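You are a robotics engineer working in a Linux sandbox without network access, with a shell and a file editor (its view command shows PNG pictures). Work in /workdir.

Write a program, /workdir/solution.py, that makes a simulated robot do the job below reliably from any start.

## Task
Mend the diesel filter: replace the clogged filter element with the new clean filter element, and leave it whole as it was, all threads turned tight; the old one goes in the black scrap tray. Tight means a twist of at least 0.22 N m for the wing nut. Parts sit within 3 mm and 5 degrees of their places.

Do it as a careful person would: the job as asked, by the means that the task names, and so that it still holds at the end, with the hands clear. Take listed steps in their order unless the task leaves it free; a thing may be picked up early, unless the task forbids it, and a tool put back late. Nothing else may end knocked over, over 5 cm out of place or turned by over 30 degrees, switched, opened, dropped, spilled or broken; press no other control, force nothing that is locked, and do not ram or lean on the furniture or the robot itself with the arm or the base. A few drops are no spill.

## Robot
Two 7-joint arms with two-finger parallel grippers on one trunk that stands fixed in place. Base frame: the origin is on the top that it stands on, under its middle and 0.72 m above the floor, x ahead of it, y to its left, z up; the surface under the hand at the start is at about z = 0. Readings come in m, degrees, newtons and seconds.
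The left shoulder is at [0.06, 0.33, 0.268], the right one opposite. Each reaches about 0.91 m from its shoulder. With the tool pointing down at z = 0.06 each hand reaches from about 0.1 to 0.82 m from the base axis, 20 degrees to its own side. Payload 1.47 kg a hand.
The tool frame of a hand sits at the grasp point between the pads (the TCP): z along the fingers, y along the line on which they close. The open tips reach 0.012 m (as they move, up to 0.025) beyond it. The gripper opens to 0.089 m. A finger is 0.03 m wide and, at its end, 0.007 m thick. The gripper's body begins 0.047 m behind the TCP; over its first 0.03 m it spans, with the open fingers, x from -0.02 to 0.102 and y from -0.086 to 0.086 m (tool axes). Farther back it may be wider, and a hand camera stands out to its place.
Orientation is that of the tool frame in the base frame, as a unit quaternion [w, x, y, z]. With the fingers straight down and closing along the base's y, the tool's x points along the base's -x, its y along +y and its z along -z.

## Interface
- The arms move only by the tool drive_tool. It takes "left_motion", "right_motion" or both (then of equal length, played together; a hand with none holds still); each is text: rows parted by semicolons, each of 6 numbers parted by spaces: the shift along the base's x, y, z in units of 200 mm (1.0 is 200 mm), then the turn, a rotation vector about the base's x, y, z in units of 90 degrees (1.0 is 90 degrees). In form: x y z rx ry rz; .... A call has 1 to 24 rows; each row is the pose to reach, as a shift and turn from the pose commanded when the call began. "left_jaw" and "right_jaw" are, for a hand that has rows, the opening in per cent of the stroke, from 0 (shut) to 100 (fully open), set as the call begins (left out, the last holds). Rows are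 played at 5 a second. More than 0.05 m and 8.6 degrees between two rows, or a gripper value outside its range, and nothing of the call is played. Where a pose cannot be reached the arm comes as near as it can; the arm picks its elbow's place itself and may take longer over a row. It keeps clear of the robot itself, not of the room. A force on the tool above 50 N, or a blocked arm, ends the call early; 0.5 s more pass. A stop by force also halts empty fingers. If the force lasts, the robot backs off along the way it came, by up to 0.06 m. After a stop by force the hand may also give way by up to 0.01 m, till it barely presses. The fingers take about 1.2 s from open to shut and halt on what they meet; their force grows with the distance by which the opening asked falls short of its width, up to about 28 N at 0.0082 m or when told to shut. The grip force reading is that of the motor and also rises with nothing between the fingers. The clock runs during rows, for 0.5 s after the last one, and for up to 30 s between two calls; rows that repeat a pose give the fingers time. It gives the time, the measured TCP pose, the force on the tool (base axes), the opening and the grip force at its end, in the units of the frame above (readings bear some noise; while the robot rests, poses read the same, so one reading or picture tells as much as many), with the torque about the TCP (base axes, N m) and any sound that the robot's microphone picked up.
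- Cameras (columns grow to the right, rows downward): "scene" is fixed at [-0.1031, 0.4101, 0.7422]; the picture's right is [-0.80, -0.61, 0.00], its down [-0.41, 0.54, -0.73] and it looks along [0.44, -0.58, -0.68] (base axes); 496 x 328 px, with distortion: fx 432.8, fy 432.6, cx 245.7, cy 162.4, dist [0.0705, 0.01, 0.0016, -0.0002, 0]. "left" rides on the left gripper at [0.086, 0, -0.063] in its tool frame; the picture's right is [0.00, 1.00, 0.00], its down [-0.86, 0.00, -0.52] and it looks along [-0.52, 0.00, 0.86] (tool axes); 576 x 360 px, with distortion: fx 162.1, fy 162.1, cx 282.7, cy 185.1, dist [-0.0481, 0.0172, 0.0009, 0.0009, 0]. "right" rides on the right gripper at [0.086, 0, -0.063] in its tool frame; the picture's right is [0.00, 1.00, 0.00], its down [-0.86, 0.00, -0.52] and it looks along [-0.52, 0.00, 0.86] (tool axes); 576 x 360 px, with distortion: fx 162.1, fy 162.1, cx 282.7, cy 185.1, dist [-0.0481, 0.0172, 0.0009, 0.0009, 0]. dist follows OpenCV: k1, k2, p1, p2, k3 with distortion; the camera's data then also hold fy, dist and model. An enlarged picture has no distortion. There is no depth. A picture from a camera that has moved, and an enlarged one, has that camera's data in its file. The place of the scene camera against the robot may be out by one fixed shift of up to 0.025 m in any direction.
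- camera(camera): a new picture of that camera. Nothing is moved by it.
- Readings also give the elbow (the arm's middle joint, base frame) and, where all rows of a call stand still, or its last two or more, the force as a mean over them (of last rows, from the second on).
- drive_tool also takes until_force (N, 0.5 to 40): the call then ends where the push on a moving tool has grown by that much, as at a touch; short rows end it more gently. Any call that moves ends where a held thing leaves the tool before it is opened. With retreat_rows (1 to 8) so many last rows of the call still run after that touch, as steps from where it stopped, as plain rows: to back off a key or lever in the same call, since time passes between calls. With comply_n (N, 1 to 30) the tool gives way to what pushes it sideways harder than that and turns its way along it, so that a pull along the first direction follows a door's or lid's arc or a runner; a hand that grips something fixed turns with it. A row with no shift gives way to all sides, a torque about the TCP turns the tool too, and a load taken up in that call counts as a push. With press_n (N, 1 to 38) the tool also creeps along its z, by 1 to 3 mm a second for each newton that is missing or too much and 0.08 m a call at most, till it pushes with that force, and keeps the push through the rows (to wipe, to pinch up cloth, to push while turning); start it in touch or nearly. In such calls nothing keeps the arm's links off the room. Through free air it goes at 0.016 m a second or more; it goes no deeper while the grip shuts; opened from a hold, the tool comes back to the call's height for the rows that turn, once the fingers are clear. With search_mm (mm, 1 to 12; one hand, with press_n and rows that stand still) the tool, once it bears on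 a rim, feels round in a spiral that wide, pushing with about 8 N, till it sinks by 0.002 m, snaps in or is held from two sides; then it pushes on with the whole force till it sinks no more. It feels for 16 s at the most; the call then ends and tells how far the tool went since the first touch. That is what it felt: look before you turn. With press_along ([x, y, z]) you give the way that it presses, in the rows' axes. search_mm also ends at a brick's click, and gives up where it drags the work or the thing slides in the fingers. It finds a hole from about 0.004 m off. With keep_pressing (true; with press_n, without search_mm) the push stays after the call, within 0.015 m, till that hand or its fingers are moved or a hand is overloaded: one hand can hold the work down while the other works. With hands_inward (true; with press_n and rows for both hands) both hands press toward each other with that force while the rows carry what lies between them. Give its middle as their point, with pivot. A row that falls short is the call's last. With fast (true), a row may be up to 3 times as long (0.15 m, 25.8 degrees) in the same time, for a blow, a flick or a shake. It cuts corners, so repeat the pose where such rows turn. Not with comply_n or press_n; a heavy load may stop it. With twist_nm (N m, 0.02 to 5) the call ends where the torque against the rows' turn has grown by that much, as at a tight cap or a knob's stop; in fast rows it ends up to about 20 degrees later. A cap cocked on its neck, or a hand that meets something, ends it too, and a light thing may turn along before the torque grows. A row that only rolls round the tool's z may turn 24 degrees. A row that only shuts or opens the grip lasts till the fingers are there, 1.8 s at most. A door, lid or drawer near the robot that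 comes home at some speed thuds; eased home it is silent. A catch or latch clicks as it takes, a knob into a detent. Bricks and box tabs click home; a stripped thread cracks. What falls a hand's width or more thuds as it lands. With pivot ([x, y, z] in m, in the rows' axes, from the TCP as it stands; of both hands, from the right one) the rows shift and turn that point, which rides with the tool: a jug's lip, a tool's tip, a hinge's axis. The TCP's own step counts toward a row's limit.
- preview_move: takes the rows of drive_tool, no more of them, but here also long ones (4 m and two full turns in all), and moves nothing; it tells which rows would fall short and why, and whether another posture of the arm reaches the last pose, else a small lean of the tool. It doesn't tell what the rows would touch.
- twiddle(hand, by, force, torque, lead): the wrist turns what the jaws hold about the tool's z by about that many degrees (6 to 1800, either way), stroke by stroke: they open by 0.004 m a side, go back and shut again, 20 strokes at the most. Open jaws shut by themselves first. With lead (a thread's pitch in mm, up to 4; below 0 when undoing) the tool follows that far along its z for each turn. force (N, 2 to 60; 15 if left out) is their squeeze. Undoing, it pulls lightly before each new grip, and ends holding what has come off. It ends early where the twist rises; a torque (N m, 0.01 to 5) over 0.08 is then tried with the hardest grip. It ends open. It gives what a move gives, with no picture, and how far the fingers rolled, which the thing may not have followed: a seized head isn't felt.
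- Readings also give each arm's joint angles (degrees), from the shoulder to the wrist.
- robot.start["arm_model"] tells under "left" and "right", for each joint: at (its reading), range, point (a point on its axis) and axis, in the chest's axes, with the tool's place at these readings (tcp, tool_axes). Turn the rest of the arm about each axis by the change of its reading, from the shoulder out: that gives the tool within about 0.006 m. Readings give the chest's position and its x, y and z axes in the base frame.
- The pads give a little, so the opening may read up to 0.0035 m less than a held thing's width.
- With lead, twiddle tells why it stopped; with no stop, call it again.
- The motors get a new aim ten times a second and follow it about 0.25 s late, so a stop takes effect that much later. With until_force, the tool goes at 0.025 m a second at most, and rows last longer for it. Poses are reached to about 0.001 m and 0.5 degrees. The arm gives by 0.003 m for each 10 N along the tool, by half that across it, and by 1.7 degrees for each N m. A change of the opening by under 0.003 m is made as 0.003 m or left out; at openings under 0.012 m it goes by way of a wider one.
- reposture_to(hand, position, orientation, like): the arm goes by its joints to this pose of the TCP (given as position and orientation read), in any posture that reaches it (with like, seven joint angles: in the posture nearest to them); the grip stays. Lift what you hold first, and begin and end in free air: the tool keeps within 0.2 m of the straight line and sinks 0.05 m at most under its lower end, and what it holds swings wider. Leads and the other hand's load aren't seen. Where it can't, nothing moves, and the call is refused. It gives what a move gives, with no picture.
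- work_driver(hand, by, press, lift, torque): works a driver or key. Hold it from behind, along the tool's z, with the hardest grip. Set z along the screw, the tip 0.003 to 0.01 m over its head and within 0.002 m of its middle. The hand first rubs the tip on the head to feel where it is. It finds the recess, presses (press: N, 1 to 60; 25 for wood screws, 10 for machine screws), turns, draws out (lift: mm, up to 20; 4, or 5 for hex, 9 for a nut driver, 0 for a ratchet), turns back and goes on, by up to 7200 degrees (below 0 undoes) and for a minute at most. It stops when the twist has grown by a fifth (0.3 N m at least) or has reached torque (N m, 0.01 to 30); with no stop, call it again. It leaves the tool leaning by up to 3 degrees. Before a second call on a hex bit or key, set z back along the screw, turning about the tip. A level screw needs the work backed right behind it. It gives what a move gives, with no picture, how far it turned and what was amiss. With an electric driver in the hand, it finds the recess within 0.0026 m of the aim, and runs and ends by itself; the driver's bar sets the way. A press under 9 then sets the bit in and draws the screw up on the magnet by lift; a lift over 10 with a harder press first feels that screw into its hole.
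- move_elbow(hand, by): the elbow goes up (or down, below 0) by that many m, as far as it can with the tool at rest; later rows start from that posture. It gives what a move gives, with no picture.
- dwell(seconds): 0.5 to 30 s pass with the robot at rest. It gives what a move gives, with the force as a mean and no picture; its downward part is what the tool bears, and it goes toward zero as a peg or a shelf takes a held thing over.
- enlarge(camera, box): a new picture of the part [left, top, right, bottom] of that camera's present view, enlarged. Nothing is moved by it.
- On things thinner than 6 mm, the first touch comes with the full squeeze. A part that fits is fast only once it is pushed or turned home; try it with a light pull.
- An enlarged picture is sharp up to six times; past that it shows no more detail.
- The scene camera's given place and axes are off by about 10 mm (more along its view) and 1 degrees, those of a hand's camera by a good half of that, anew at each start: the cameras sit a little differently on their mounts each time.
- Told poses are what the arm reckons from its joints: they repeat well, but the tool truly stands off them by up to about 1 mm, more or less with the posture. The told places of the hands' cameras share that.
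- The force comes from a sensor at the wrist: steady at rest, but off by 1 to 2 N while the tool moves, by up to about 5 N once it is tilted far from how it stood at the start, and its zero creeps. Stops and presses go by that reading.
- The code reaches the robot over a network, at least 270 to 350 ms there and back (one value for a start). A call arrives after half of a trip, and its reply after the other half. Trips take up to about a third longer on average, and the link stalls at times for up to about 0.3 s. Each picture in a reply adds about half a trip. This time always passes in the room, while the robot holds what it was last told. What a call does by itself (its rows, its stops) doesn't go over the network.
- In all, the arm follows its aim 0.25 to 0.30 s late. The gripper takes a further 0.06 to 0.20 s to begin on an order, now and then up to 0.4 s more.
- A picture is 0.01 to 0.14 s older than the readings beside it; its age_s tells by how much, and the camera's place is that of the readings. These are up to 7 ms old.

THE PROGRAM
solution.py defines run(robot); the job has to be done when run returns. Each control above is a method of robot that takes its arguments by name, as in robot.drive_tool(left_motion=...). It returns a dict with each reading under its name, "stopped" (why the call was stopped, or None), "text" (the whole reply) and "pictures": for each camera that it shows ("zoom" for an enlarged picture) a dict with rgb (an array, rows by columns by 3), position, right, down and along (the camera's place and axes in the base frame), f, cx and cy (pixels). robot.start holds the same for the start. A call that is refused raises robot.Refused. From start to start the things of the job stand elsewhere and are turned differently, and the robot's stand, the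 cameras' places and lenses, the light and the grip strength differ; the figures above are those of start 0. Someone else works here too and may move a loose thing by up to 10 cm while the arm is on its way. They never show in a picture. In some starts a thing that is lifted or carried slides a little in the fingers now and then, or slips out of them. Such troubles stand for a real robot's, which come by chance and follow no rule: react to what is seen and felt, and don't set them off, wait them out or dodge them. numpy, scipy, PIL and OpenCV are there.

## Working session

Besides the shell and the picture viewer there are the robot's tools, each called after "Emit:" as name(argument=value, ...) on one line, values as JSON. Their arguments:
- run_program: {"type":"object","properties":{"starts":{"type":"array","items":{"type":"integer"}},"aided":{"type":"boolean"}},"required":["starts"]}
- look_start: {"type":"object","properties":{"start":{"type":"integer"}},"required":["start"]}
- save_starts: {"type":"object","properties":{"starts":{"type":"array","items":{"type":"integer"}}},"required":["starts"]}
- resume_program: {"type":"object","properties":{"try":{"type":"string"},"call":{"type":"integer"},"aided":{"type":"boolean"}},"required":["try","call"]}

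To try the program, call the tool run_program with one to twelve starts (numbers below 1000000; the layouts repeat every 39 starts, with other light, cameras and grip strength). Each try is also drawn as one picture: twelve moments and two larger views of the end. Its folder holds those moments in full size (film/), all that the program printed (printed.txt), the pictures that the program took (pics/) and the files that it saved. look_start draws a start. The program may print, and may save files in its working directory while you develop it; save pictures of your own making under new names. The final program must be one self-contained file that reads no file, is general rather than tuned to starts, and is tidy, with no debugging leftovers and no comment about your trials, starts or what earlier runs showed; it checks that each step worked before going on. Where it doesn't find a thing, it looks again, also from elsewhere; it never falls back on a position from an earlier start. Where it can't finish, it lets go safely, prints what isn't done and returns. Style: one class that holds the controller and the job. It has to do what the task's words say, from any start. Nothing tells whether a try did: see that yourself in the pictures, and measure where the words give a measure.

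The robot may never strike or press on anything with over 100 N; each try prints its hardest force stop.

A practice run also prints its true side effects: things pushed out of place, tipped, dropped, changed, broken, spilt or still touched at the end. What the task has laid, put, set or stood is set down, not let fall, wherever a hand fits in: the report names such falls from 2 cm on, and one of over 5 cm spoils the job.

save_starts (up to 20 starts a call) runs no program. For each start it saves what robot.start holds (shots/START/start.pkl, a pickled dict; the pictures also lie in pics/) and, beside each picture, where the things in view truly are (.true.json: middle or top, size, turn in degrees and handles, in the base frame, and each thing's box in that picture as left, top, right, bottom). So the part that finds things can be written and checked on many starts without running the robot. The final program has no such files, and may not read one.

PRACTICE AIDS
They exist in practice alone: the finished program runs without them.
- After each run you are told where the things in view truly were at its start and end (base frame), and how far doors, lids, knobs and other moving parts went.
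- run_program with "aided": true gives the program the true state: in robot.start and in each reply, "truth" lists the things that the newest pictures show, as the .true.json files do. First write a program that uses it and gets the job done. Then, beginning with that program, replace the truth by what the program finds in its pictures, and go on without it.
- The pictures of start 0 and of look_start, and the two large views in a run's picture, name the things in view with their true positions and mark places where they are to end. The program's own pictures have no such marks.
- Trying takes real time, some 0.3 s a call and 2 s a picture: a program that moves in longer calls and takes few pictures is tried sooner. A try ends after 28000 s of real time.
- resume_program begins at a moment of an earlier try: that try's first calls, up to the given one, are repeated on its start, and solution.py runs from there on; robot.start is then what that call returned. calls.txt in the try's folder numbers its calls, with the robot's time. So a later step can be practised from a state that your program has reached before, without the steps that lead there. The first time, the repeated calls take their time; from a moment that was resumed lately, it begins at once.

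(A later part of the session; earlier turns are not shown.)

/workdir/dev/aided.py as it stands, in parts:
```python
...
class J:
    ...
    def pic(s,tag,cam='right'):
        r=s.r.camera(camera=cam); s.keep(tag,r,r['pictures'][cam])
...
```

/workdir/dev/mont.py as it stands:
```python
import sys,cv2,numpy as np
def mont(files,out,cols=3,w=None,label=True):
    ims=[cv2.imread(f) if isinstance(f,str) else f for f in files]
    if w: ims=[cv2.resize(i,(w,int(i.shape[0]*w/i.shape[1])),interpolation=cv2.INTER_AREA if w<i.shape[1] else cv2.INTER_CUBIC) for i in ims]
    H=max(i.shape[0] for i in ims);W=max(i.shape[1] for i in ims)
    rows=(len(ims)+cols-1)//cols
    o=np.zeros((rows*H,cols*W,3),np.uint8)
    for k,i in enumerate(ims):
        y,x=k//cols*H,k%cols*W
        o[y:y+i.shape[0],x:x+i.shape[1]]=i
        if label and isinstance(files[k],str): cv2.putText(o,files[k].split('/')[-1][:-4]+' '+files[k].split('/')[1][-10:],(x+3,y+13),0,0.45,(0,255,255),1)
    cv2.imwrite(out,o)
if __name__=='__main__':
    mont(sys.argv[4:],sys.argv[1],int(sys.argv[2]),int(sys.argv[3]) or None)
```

```bash
cd /workdir; grep -v 'stops so far' runs/013_start13/log.txt | cut -c1-170 | sed -n '5,22p'; head -1 runs/013_start3/log.txt; grep -B3 -A1 LOST runs/013_start14/log.txt | cut -c1-150 | head -2; tail -8 runs/013_start14/log.txt | grep nut;  python3 dev/mont.py dev/m.png 3 560 $(ls runs/013_start13/film/*.png | sed -n '1,2p;12p') $(ls runs/013_start9/film/*.png | sed -n '1p;12p') $(ls runs/013_start3/film/*.png | sed -n '7p')
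```

```text
SHORT    t=6 p=[511.1 188.6 425.0] y=22.7 F=[0.0 -1.6 -0.4] Tz=-0.02 gap=0.0888 j=[   2. -139.] stopped in row 3 (left hand): the force on the tool passed its limit at 62
[-0.27  0.56  0.44] -165.0 [16.0, 2.2, 2.5, 81.8, -1.9, 95.9, -139.0]
[16.0, 2.2, 2.5, 81.8, -1.9, 95.9, -139.0]
[-7.9, -36.5, 4.8, 117.1, 2.6, 99.3, -3.8]
[9.3, 0.5, 52.7, 84.8, -0.2, 94.8, 62.0]
[2.2, -32.0, 25.2, 110.8, 13.0, 98.4, 26.0]
  KEY 23.7 right hand out of reach, approached as far as the arm can row 1
elbow [13.5, -29.7, 18.4, 111.1, 8.8, 97.3, 30.9]
  posture [-6.7, -70.3, 24.1, 165.0, 22.7, 84.2, 64.7]
  posture [25.0, -59.2, -13.9, 163.8, -12.1, 74.9, -48.3]
  posture [42.3, -66.3, -14.0, 165.9, -13.4, 80.0, -75.9]
  posture [-6.5, -70.6, 24.1, 165.2, 22.7, 84.0, 60.4]
un0      t=74 p=[228.8 -253.6 162.9] y=-65.7 F=[-0.5 0.5 0.1] Tz=0.04 gap=0.0168 j=[-13. -79.] 
un4      t=113 p=[229.1 -254.0 164.8] y=-65.1 F=[-0.2 -6.4 1.0] Tz=-0.01 gap=0.0168 j=[-14. -78.] 
un8      t=159 p=[228.9 -253.6 168.3] y=-65.4 F=[0.2 0.0 0.2] Tz=0.06 gap=0.0168 j=[-14. -78.] 
free9    t=166 p=[229.0 -253.5 168.7] y=-65.0 F=[-0.9 -3.7 -0.7] Tz=-0.02 gap=0.0168 j=[-14. -78.] 
   inhand lifted nut [0.4 0.3 0.2] 0 0.0168
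  !!MOVED 170.0 filter bowl [0.229, -0.253, 0.076] -61.0 [0.181, -0.101, 0.077] -83.0 1
[-48.9, -40.9, -57.1, 90.4, -35.8, 110.5, -64.1]
   inhand lifted nut [0.5 0.7 0.2] 0 0.0168
  KEY 188.4 heard thud
    wing nut [0.267, -0.007, 0.009] -119.0 90
```

View /workdir/dev/m.png

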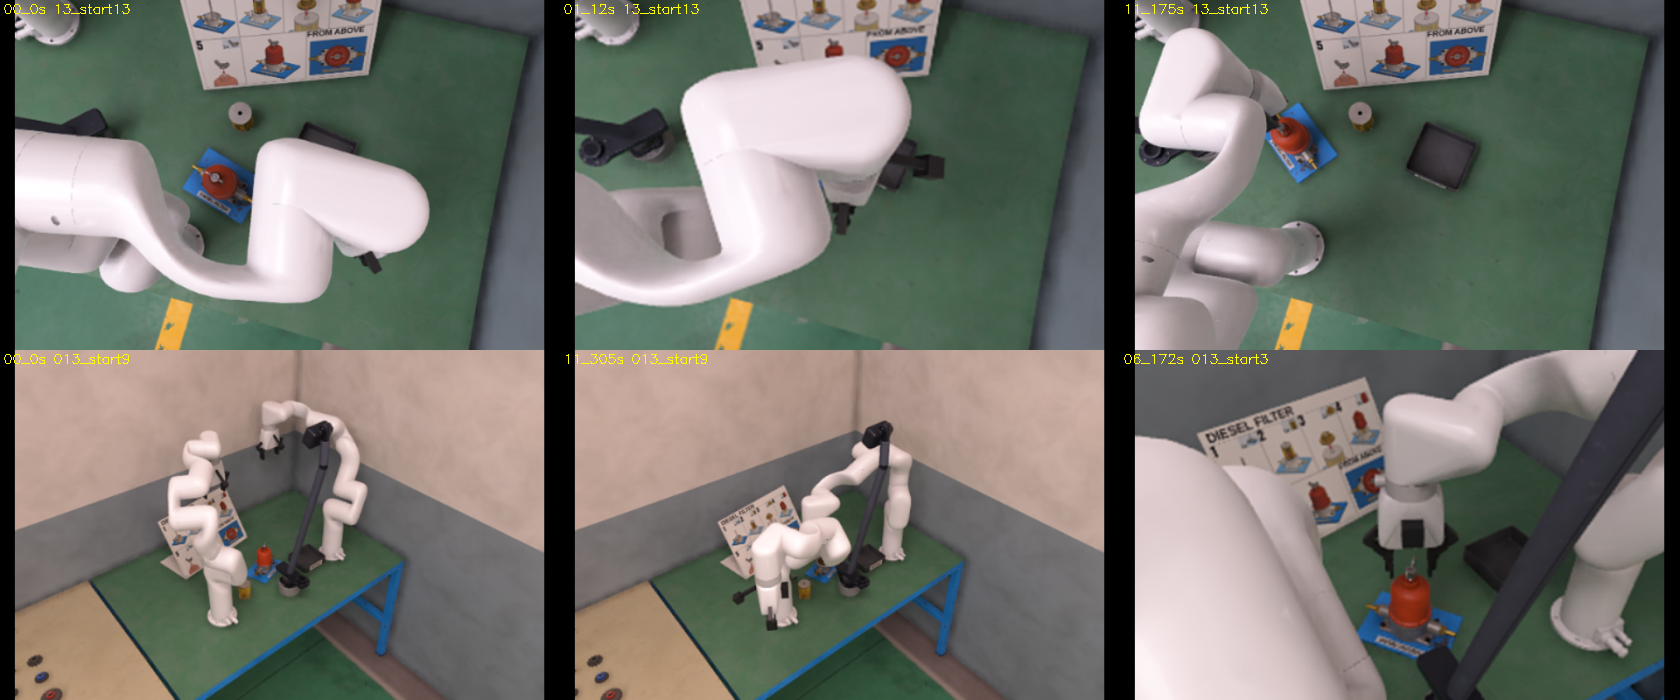

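```bash
cd /workdir; for d in runs/012*2 runs/013*; do echo $d $(grep inhand $d/log.txt | awk '{gsub(/[\[\]]/,""); if ($4*$4>4||$5*$5>4||$6*$6>4||$7>1) printf "%s:%s(%s,%s,%s,t%s) ",$2,$3,$4,$5,$6,$7}'); done
cat > dev/ortho.py <<'E'
import pickle,json,numpy as np,cv2
def project(pic,P):
    v=(P-pic['position'])@np.array([pic['right'],pic['down'],pic['along']]).T
    z=np.maximum(v[...,2],1e-4); x=v[...,0]/z; y=v[...,1]/z
    r2=x*x+y*y
    if 'dist' in pic:
        k1,k2,p1,p2,k3=pic['dist']; g=1+k1*r2+k2*r2*r2
        x,y=x*g+2*p1*x*y+p2*(r2+2*x*x),y*g+p1*(r2+2*y*y)+2*p2*x*y
    return np.stack([pic['cx']+pic['f']*x,pic['cy']+pic.get('fy',pic['f'])*y],-1)
if __name__=='__main__':
    X,Y=np.meshgrid(np.arange(1.1,-0.4,-0.006),np.arange(0.9,-1.0,-0.006),indexing='ij'); P=np.stack([X,Y,0*X],-1)
    out=[]
    for s in (1,9,13,14,19,23,27,28,29,32,36,16):
        st=pickle.load(open(f'shots/{s}/start.pkl','rb')); ims=[]
        for c in('left','right'):
            uv=project(st['pictures'][c],P).astype(np.float32); ims.append(cv2.remap(st['pictures'][c]['rgb'],uv[...,0],uv[...,1],cv2.INTER_LINEAR))
        g=[i[...,1]/(i.sum(-1)+30.) for i in ims]; o=np.where((g[0]>g[1])[...,None],ims[0],ims[1])[...,::-1].copy()
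        for x,y in((0,0),(0.06,0.33),(0.06,-0.33)): cv2.circle(o,(int((0.9-y)/0.006),int((1.1-x)/0.006)),10,(0,0,255),1)
        cv2.putText(o,str(s),(5,20),0,0.7,(0,255,255),2); out.append(o)
    cv2.imwrite('dev/m.png',np.vstack([np.hstack(out[i:i+4]) for i in(0,4,8)]))
E
python3 dev/ortho.py
```

```text
runs/012_start2 down:lid(0.9,0.4,6.4,t0) lifted:cup(-0.2,0.3,5.9,t0) down:cup(0.4,-0.6,4.9,t0)
runs/013_start1
runs/013_start13
runs/013_start14
runs/013_start3
runs/013_start30
runs/013_start32
runs/013_start4
runs/013_start5
runs/013_start7 lifted:old(-1.2,-0.1,6.1,t0) down:old(-0.1,-0.6,6.,t0)
runs/013_start9
```

View /workdir/dev/m.png

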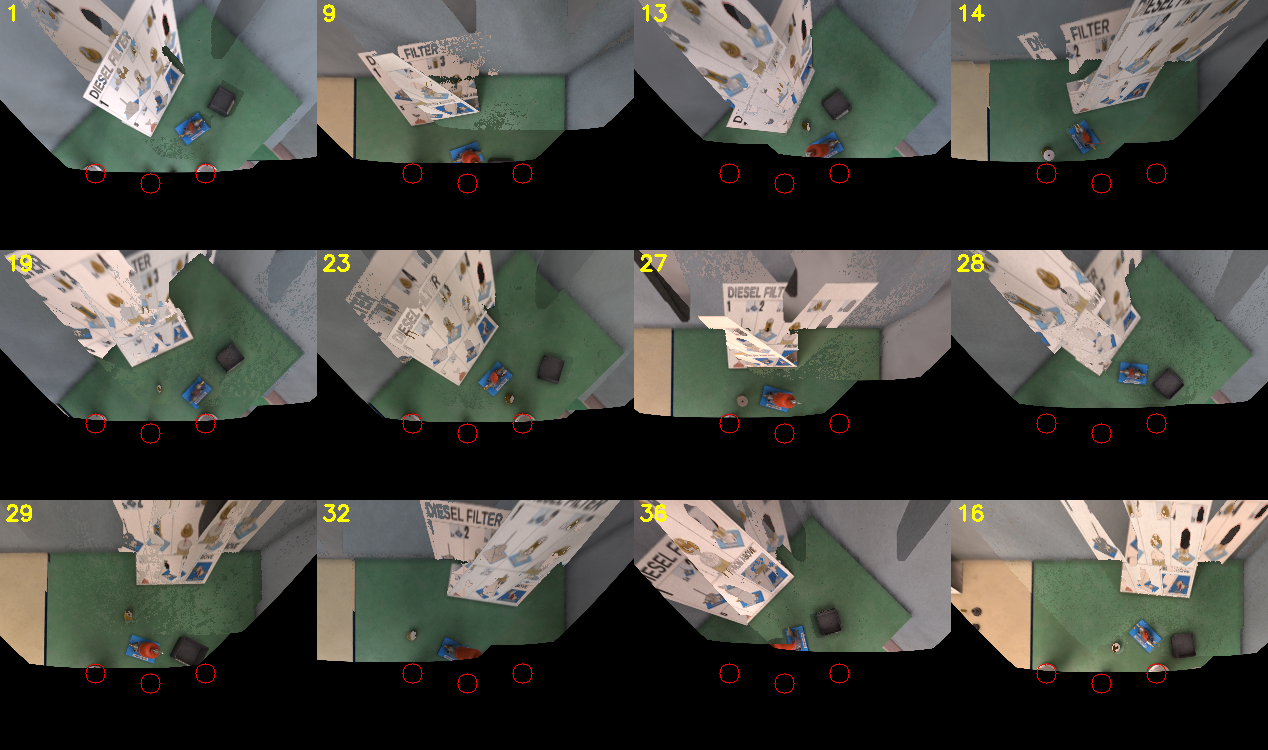

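```bash
cd /workdir; cat > dev/db.py <<'E'
import pickle,glob,cv2,numpy as np
def load(d):
    db=pickle.load(open(d+'/db.pkl','rb'))
    for e in db: e['rgb']=cv2.imdecode(e['img'],1); e['run']=d
    return db
E
python3 - <<'E'
import sys; sys.path.insert(0,'dev')
from db import *; from mont import mont
ims=[]
for s in (1,3,5,7,32):
    db=load(f'runs/013_start{s}')
    for tag,i in (('survey',2),('stud:cal',3),('stud:putnew',0),('table:nut',1),('put:lid',0)):
        ims.append([e for e in db if e['tag']==tag][i]['rgb'][...,::-1])
mont(ims,'dev/m.png',5,360)
E
```

```text
(no output)
```

View /workdir/dev/m.png

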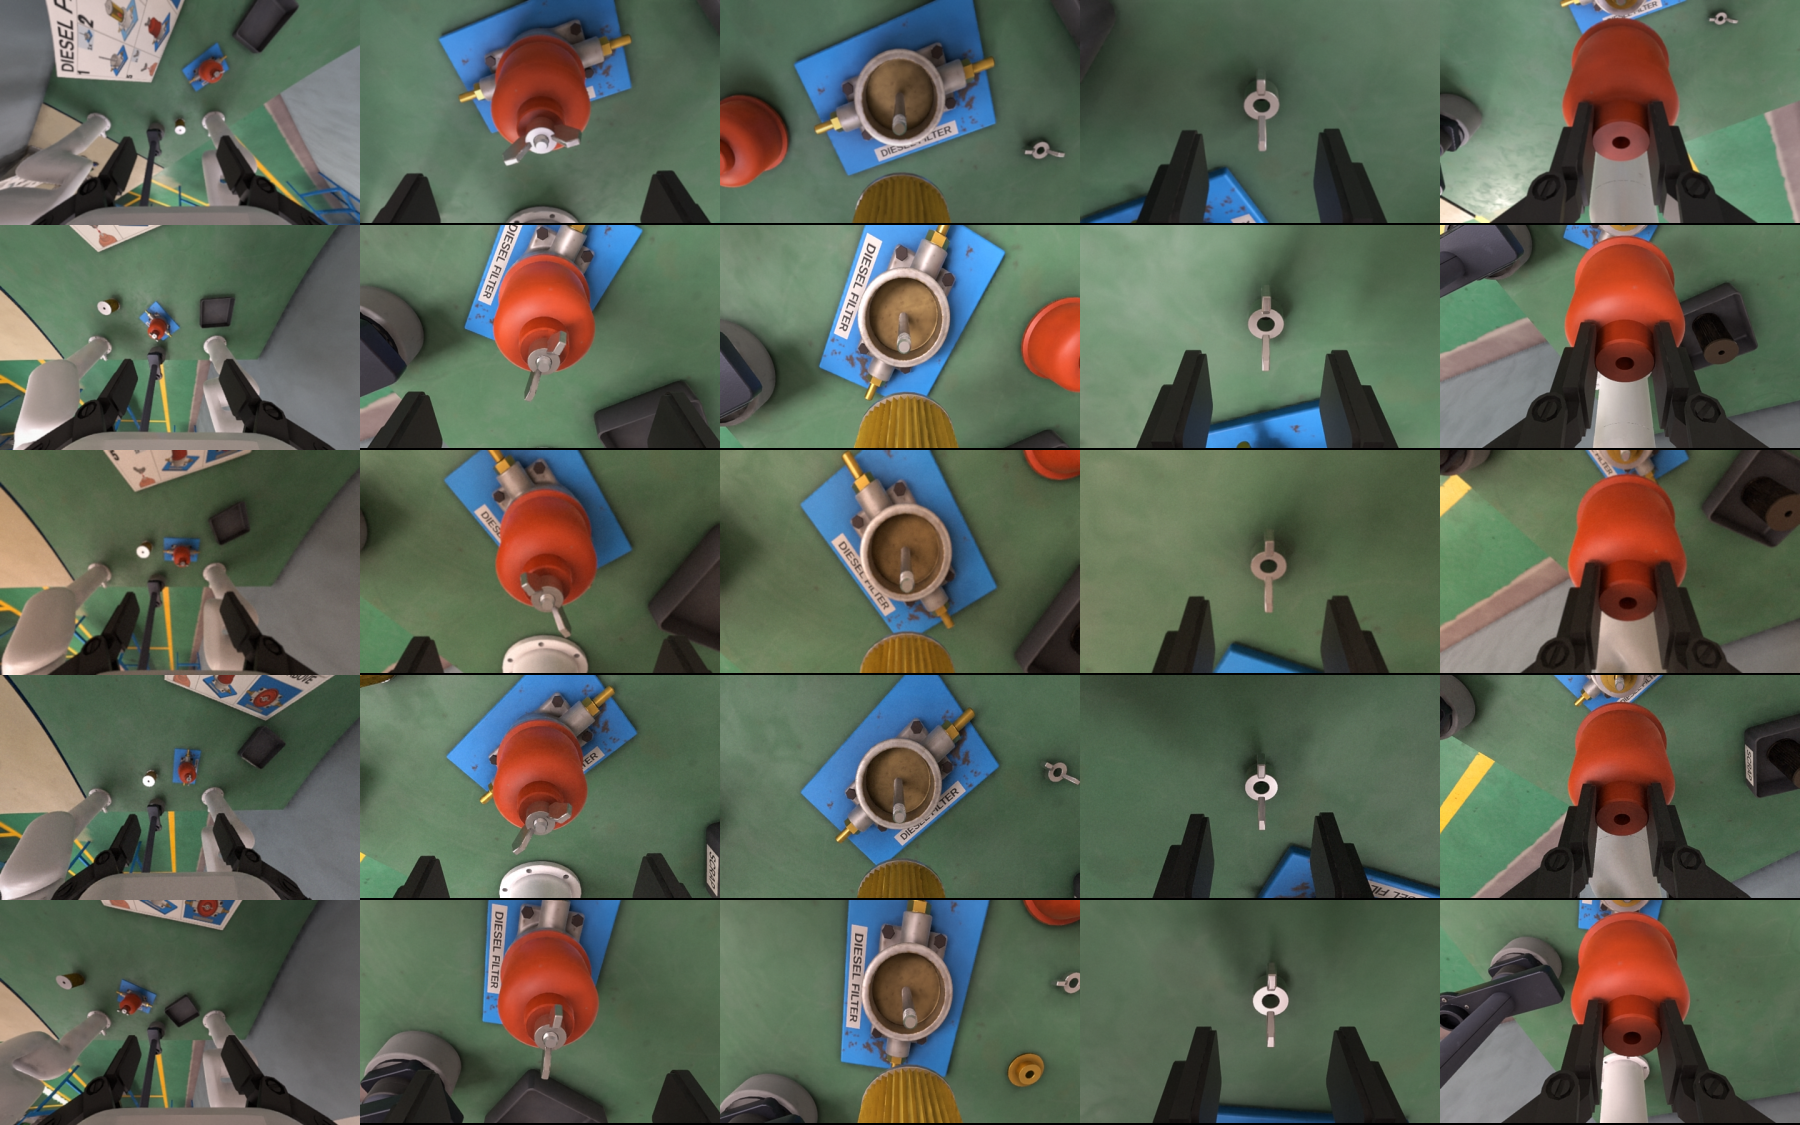

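```bash
cd /workdir && ls && ls dev runs && wc -l dev/*.py && cat dev/aided.py
```

```text
dev
pics
runs
shots
solution.py
start0
dev:
aided.py
db.py
e1.py
last.sh
layouts.py
lib.py
m.png
mont.py
ortho.py
s.png
scenes0.png
scenes12.png
scenes24.png
scenes36.png

runs:
003_start6
004_start0
005_start0
006_start0
007_start0
008_start0
009_start0
010_start2
011_start2
012_start14
012_start2
013_start1
013_start13
013_start14
013_start3
013_start30
013_start32
013_start4
013_start5
013_start7
013_start9
  211 dev/aided.py
    5 dev/db.py
   36 dev/e1.py
   24 dev/layouts.py
   63 dev/lib.py
   14 dev/mont.py
   20 dev/ortho.py
  373 total
import builtins, pickle, traceback
import numpy as np, cv2
from scipy.spatial.transform import Rotation as Rot
np.set_printoptions(precision=4, suppress=True, linewidth=200)
_log=open('log.txt','w')
def print(*a): builtins.print(*a,file=_log,flush=True)
SH={'right':np.array([0.06,-0.33]),'left':np.array([0.06,0.33])}
def down(yaw): return Rot.from_euler('z',yaw,degrees=True).as_matrix()@np.diag([-1.,1,-1])
def wrap(a): return (a+180)%360-180
PARTS={'nut':('wing nut',0.135,0.027,0.018,0.023),'lid':('filter lid',0.046,0.0995,0.030,0.089),'cup':('brass clamp cup',0.097,0.031,0.024,0.016),
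 'old':('clogged filter element',0.022,0.0855,0.053,0.075),'new':('clean filter element',0.022,0.0855,0.054,0.075)}
class Lost(Exception): pass
class J:
    def __init__(s,robot):
        s.r=robot; s.now=dict(robot.start); s.truth={}; s.held=None; s.db=[]; s.seen=set(); s.take(robot.start); s.spots={}
    def take(s,r):
        s.now.update(r)
        for t in r.get('truth') or []:
            o=s.truth.get(t['name'])
            if o and 'centre' in t and np.linalg.norm(np.subtract(o['centre'],t['centre'])[:2])>0.004 and t['name'] not in s.seen: print('  !!MOVED',s.now['clock'],t['name'],o['centre'],o['yaw'],t['centre'],t['yaw'],t['tilt'])
            s.truth[t['name']]=t
        for k,v in r.items():
            if k in('text','pictures','truth','clock','stopped','arm_model') or k.startswith(('chest','stopped')) or 'times;' in k or 'allow a turn' in k: continue
            if k.split('_',1)[-1] in('position','orientation','contact_force','torque','finger_gap','grip_force','joint angles','elbow','mean force'): continue
            print('  KEY',s.now['clock'],k,v)
        return r
    def pose(s,h='right'):
        q=s.now[h+'_orientation']; return np.array(s.now[h+'_position']),Rot.from_quat([*q[1:],q[0]]).as_matrix()
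    def yaw(s,h='right'):
        R=s.pose(h)[1]; return np.degrees(np.arctan2(-R[1,0],-R[0,0]))
    def show(s,tag,h='right'):
        n=s.now
        print(f"{tag:8s} t={n['clock']:.0f} p={np.round(np.array(n[h+'_position'])*1000,1).tolist()} y={s.yaw(h):.1f} F={n[h+'_contact_force']} Tz={n[h+'_torque'][2]} gap={n[h+'_finger_gap']} j={np.round(n[h+'_joint angles'])[[2,6]]}".replace(', ',' '), (n['stopped'] or '')[:110])
    def play(s,rows,jaw=None,h='right',**kw):
        a={h+'_motion':'; '.join(' '.join('%.5f'%v for v in np.r_[r[:3]/0.2,r[3:]/90]) for r in rows)}
        if jaw is not None: a[h+'_jaw']=float(np.clip(jaw/0.0888*100,0,100))
        r=s.take(s.r.drive_tool(**a,**kw))
        if r['stopped'] and not('as much' in r['stopped'] or 'amount asked' in r['stopped']): print('  STOP',r['clock'],r['stopped'])
        if s.held and jaw is None and s.now['right_finger_gap']<PARTS[s.held][3]-0.006 or (s.held and r['stopped'] and ('left the' in r['stopped'] or 'lost' in r['stopped'] or 'slip' in r['stopped'])): s.show('LOST'); raise Lost()
        return r['stopped']
    def follow(s,way,h='right',**kw):
        for i in range(0,len(way),20):
            p,R=s.pose(h)
            rows=[np.r_[P-p,Rot.from_matrix(Q@R.T).as_rotvec(degrees=True)] for P,Q in way[i:i+20]]
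            st=s.play(rows+rows[-1:],h=h,**kw)
            if st: return st
    def polar(s,P,h='right'):
        d=P[:2]-SH[h]; return np.hypot(*d),np.degrees(np.arctan2(d[1],d[0]))
    def travel(s,P,yaw,h='right',**kw):
        P=np.array(P); p=s.pose(h)[0]; r0,a0=s.polar(p,h); r1,a1=s.polar(P,h)
        j=s.now[h+'_joint angles'][6]*(1 if h=='right' else -1)
        w0=j+wrap(a0-180-s.yaw(h)-j); w1=wrap(a1-180-yaw)
        n=int(max(np.linalg.norm([r1-r0,np.radians(a1-a0)*max(r0,r1),P[2]-p[2]])/0.035,abs(a1-w1-a0+w0)/7.5))+1
        way=[]
        for t in np.arange(1,n+1)/n:
            r,a,z,w=(1-t)*np.array([r0,a0,p[2],w0])+t*np.array([r1,a1,P[2],w1])
            way.append((np.r_[SH[h]+r*np.array([np.cos(np.radians(a)),np.sin(np.radians(a))]),z],down(a-180-w)))
        s.follow(way,h,**kw)
        if np.linalg.norm(s.pose(h)[0]-P)>0.004: s.show('SHORT',h); print(P,yaw,s.now[h+'_joint angles'])
        if h=='right' and abs(s.now['right_joint angles'][4])>12 and s.now['clock']>30: print('  posture',s.now['right_joint angles'])
    def line(s,P,step=0.03,**kw):
        p,R=s.pose(); n=int(np.linalg.norm(P-p)/step)+1; Q=down(s.yaw())
        st=s.follow([(p+(P-p)*(i+1)/n,Q) for i in range(n)],**kw)
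        if not st and np.linalg.norm(s.pose()[0]-P)>0.004: s.show('SHORT'); print(P,s.now['right_joint angles'])
        return st
    def at(s,xy,z,**kw): return s.line(np.r_[xy[:2],z],**kw)
    def settle(s,xy,z,tol=0.00025):
        for k in range(3):
            if np.linalg.norm(s.pose()[0]-np.r_[xy[:2],z])<tol: break
            s.at(xy,z)
    def jaw(s,g): s.play([np.zeros(6)]*2,g)
    def keep(s,tag,r,pic):
        s.take({'truth':r.get('truth')})
        d={k:v for k,v in pic.items() if k!='rgb'}; d.update(tag=tag,img=cv2.imencode('.png',pic['rgb'])[1],pose=s.pose(),gap=s.now['right_finger_gap'],truth=dict(s.truth),held=s.held,t=s.now['clock']); s.db.append(d)
    def pic(s,tag,cam='right'):
        r=s.r.camera(camera=cam); s.keep(tag,r,r['pictures'][cam])
    def zoom(s,tag,P,k):
        p,R=s.pose(); v=R.T@(np.array(P)-p)-[0.086,0,-0.063]; z=v@[-0.517,0,0.856]
        u=282.7+162.1*v[1]/z; w=185+162.1*(v@[-0.856,0,-0.517])/z; W,H=576/k,360/k
        l=np.clip(u-W/2,0,576-W); t=np.clip(w-H/2,0,360-H)
        r=s.r.enlarge(camera='right',box=[int(b) for b in (l,t,l+W,t+H)]); s.keep(tag,r,r['pictures']['zoom'])
    def T(s,n): return np.array(s.truth[n]['centre'])
    def wyaw(s,P,w): return s.polar(np.array(P))[1]-180-w
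    def obstacles(s,skip=None):
        o=[(0,0,0.06,0.12),(-0.03,0,0.04,0.25),(0.06,0.33,0.075,0.35),(0.06,-0.33,0.075,0.35)]
        b=s.T('filter bowl'); t=s.T('black scrap tray')
        if skip!='bowl': o+=[(*b[:2],0.1,0.04),(*b[:2],0.04,0.16)]
        if skip!='tray': o+=[(*t[:2],0.095,0.04)]
        l=s.truth['leaflet']; a=np.radians(l['yaw']); u=np.array([np.cos(a),np.sin(a)]); n=np.array([-u[1],u[0]])
        for k in np.linspace(-0.2,0.2,15):
            for d,hh in((-0.08,0.08),(-0.05,0.17),(-0.01,0.27),(0.06,0.2)): o.append((*(l['centre'][:2]+k*u+d*n),0.02,hh))
        for k,v in s.spots.items():
            if k!=skip: o.append((*v[:2],0.038 if k=='lid' else 0.027,PARTS[k][4]))
        return np.array(o)
    def best_yaw(s,P,skip,prefer=None):
        o=s.obstacles(skip); best=None
        sp=np.array([(0,y,z,r) for y,z,r in((.04,0.005,.018),(.05,-.03,.02),(.065,-.06,.022),(-.04,0.005,.018),(-.05,-.03,.02),(-.065,-.06,.022),(0,-.1,.045),(0,-.2,.05))]+[(.086,0,-.065,.022),(.06,0,-.11,.015)])
        for w in range(-140,141,10):
            y=s.wyaw(P,w); c=P+sp[:,:3]@down(y).T
            d=np.hypot(np.maximum(np.linalg.norm(c[:,None,:2]-o[None,:,:2],axis=2)-o[:,2],0),np.maximum(c[:,None,2]-o[:,3],0))-sp[:,3:]
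            sc=min(d.min(),0.035)-abs(w)*3e-5
            if best is None or sc>best[0]: best=(sc,y)
        return best[1]
    def spot(s,k):
        o=s.obstacles(); g=np.array([(x,y) for x in np.arange(0.13,0.5,0.01) for y in np.arange(-0.45,0.3,0.01)])
        d=(np.linalg.norm(g[:,None]-o[None,:,:2],axis=2)-o[:,2]-np.where(o[:,3]>0.06,0.04,0)).min(1)
        r=np.linalg.norm(g-SH['right'],axis=1)
        sc=np.minimum(d,0.06)-0.1*np.linalg.norm(g-s.T('filter bowl')[:2],axis=1)-((r<0.23)|(r>0.56))
        return g[sc.argmax()]
    def rise(s,z):
        p=s.pose()[0]; r,a=s.polar(p)
        if r>0.63:
            s.at(p,max(p[2],0.13)); s.travel(np.r_[SH['right']+(p[:2]-SH['right'])*0.62/r,z],s.yaw())
        elif p[2]<z: s.at(p,z)
    def inhand(s,k,tag):
        p,R=s.pose(); _,seat,gz,wd,H=PARTS[k]
        s.zoom(tag+':'+k,p+[0,0,-gz+H*0.7],{'nut':4,'cup':4}.get(k,2.2))
        t=s.truth[PARTS[k][0]]; off=R.T@(np.array(t['centre'])-p)
        print('   inhand',tag,k,np.round((off-[0,0,gz-H/2])*1000,1),t['tilt'],s.now['right_finger_gap']); return np.array(t['centre'])-p
    def stud(s,tag,k=3):
        b=s.T('filter bowl'); s.zoom('stud:'+tag,[b[0],b[1],0.11],k); return s.T('filter bowl')[:2]
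    def park(s,k,P=None,floor=0):
        _,seat,gz,wd,H=PARTS[k]; s.seen.add(PARTS[k][0])
        s.inhand(k,'lifted')
        skip='tray' if P is not None else None
        if P is None: P=s.spot(k)
        y=s.best_yaw(np.r_[P,gz+floor],skip)
        s.travel(np.r_[P,0.172+gz],y); s.pic('over:'+k)
        if skip: P=s.T('black scrap tray')[:2]
        s.at(P,floor+gz+0.05); s.inhand(k,'down'); s.at(P,floor+gz+0.015); s.at(P,floor+gz-0.006,step=0.002,until_force=2.5); s.show('set '+k)
        s.held=None; s.jaw(wd+0.02); s.spots[k]=P; s.at(P,gz+floor+0.05); s.zoom('table:'+k,np.r_[P,floor+H*0.6],3); s.seen.discard(PARTS[k][0]); s.rise(0.21)
    def off_stud(s,k):
        _,seat,gz,wd,H=PARTS[k]
        for i in range(3):
            b=s.T('filter bowl')[:2]; s.travel(np.r_[b,0.21],s.wyaw(b,0),jaw=wd+0.02)
            if np.linalg.norm(s.stud(k)-b)<0.003: break
        s.at(b,seat+gz+0.03); s.at(b,seat+gz,step=0.004,until_force=3); s.settle(b,seat+gz); s.jaw(0); s.held=k; s.seen.add(PARTS[k][0]); s.show('grip '+k); s.inhand(k,'grip')
        s.at(b,seat+gz+0.01,step=0.004); s.at(b,0.172+gz,step=0.015)
    def pick(s,k):
        n,seat,gz,wd,H=PARTS[k]
        for i in range(5):
            P=s.T(n)[:2]; s.spots[k]=P; y=s.best_yaw(np.r_[P,gz],k); r,a=s.polar(P)
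            Q=SH['right']+(P-SH['right'])*min(1,0.64/r)
            s.travel(np.r_[Q,0.21],y,jaw=wd+0.025); s.pic('find:'+k)
            if np.linalg.norm(s.T(n)[:2]-P)>0.004: continue
            s.at(P,H+0.05); s.zoom('table:'+k,np.r_[P,H*0.6],3); s.pic('near:'+k)
            if np.linalg.norm(s.T(n)[:2]-P)>0.004: s.rise(0.21); continue
            s.at(P,gz,step=0.004,until_force=3); s.settle(P,gz); s.zoom('between:'+k,np.r_[P,H*0.6],3)
            if np.linalg.norm(s.T(n)[:2]-P)<0.004: break
            s.rise(0.21)
        s.jaw(0); s.held=k; s.seen.add(n); s.show('grip '+k); del s.spots[k]; s.inhand(k,'grip'); s.rise(0.172+gz)
    def on_stud(s,k,w=0):
        n,seat,gz,wd,H=PARTS[k]
        if k=='nut': seat=0.1425
        for i in range(3):
            b=s.T('filter bowl')[:2]; y=s.wyaw(b,w); s.travel(np.r_[b-down(y)[:2,0]*0.045,0.172+gz],y)
            if np.linalg.norm(s.stud('put'+k)-b)<0.003: break
        off=s.inhand(k,'put'); b0=b-off[:2]; b=b0
        s.at(b,0.172+gz); s.at(b,0.157+gz); s.settle(b,0.156+gz)
        for i in range(8):
            z=s.pose()[0][2]
            st=s.at(b,0.146+gz,step=0.001,until_force=2) if z>0.148+gz else None
            if not st: st=s.at(b,seat+gz-0.004,step=0.003,until_force=3)
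            z=s.pose()[0][2]
            if z<seat+gz+0.002: break
            s.show('blocked'); b=b0+0.001*(1+i//6)*np.array([np.cos(i*2.1+i//3),np.sin(i*2.1+i//3)]); s.at(s.pose()[0],z+0.003); s.settle(b,z+0.003)
        s.show('on '+k); s.inhand(k,'on')
        if k!='nut': s.held=None; s.jaw(wd+0.02); s.at(b,0.21); s.stud('after'+k); s.seen.discard(n)
    def stroke(s,ang,dz,jaw,wait,n=8,tail=(),**kw):
        return s.play([np.zeros(6)]*wait+[np.r_[0,0,dz,0,0,ang]*(i+1)/n for i in range(n)]+[np.r_[0,0,dz+t,0,0,ang] for t in tail],jaw,**kw)
    def job(s):
        s.travel(np.r_[s.pose('left')[0][:2],0.42],s.yaw('left'),'left'); s.travel([0.06,0.63,0.44],-90+np.clip(-s.now['left_joint angles'][6],-130,130)*-1,'left'); s.travel([-0.27,0.56,0.44],-35-np.clip(-s.now['left_joint angles'][6],-130,130),'left'); print(s.now['left_joint angles'])
        s.at(s.pose()[0],0.42)
        for P in ([0.33,-0.33,0.42],[0.28,0.08,0.42],[0.3,-0.12,0.42]): s.travel(P,180); s.pic('survey'); print(s.now['right_joint angles'])
        s.take(s.r.move_elbow(hand='right',by=0.1)); print('elbow',s.now['right_joint angles'])
        s.pic('scene','scene'); s.spots['new']=s.T('clean filter element')[:2]
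        for dx,dy,z,w in((0,0,0.3,0),(0.03,0.07,0.22,0),(0,0,0.2,90),(0,0,0.2,0),(0.03,-0.05,0.2,-45),(0,0,0.2,-90)):
            b=s.T('filter bowl')[:2]; y=s.wyaw(b,w); s.travel(np.r_[b-down(y)[:2,:2]@[dx,dy],z],y); s.stud('cal',2.6)
        b=s.T('filter bowl')[:2]; w=(s.polar(b)[1]-180-s.truth['wing nut']['yaw'])%180
        if w>135: w-=180
        s.travel(np.r_[b,0.2],s.wyaw(b,w),jaw=0.058); b=s.stud('nut'); s.at(b,0.162,step=0.004,until_force=3); s.settle(b,0.162)
        s.stroke(w+90,0,0,4,n=12); s.seen.add('wing nut'); z=0.1622
        for k in range(16):
            s.stroke(-180,0,0.056,1); s.settle(b,z,0.0005); z+=0.000625
            s.stroke(180,0.000625,0,1,tail=[0.0015]*3 if k>8 else [0]*2); f=s.now['right_mean force']
            if k%4==0: s.show('un%d'%k)
            if f[2]>-1.2 and k>8: break
        s.show('free%d'%k); s.held='nut'; s.at(b,0.2,step=0.004,until_force=5); s.park('nut')
        s.off_stud('lid'); s.park('lid'); s.off_stud('cup'); s.park('cup'); s.off_stud('old'); s.park('old',s.T('black scrap tray')[:2],0.004)
        for k in('new','cup','lid'): s.pick(k); s.on_stud(k)
        n=s.truth['wing nut']['yaw']; s.best_yaw=lambda P,k:min((n,n+180),key=lambda y:abs(wrap(s.polar(P)[1]-180-y)))
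        s.pick('nut'); s.on_stud('nut',-90); s.held=None; z=s.pose()[0][2]; b=s.T('filter bowl')[:2]; print('DONE'); return
        for k in range(16):
            if s.stroke(-180,-0.000625,0,4,n=12,twist_nm=0.25) and k>9: break
            z-=0.000625; s.stroke(180,0,0.058,3); s.settle(b,z)
        s.show('snug%d'%k)
        for k in range(20):
            t=[]
            for i in range(5): s.take(s.r.dwell(seconds=0.5)); t.append(s.now['right_torque'][2])
            print('  torque',round(s.yaw(),1),t,round(np.mean(t),2))
            if np.mean(t)>0.4: break
            s.stroke(-4,0,None,0,n=2)
        s.jaw(0.058); s.at(b,0.21); s.stud('end'); s.at(b,0.3); print('DONE')
def run(robot):
    j=J(robot)
    try: j.job()
    except Lost:
        j.take(robot.dwell(seconds=2)); j.pic('lost'); j.held=None; j.rise(0.3); j.pic('lost'); j.pic('lost','scene')
        for t in j.truth.values(): print('   ',t['name'],t.get('centre'),t['yaw'],t.get('tilt'))
    except Exception: print(traceback.format_exc()[-300:])
    pickle.dump(j.db,open('db.pkl','wb'))
```

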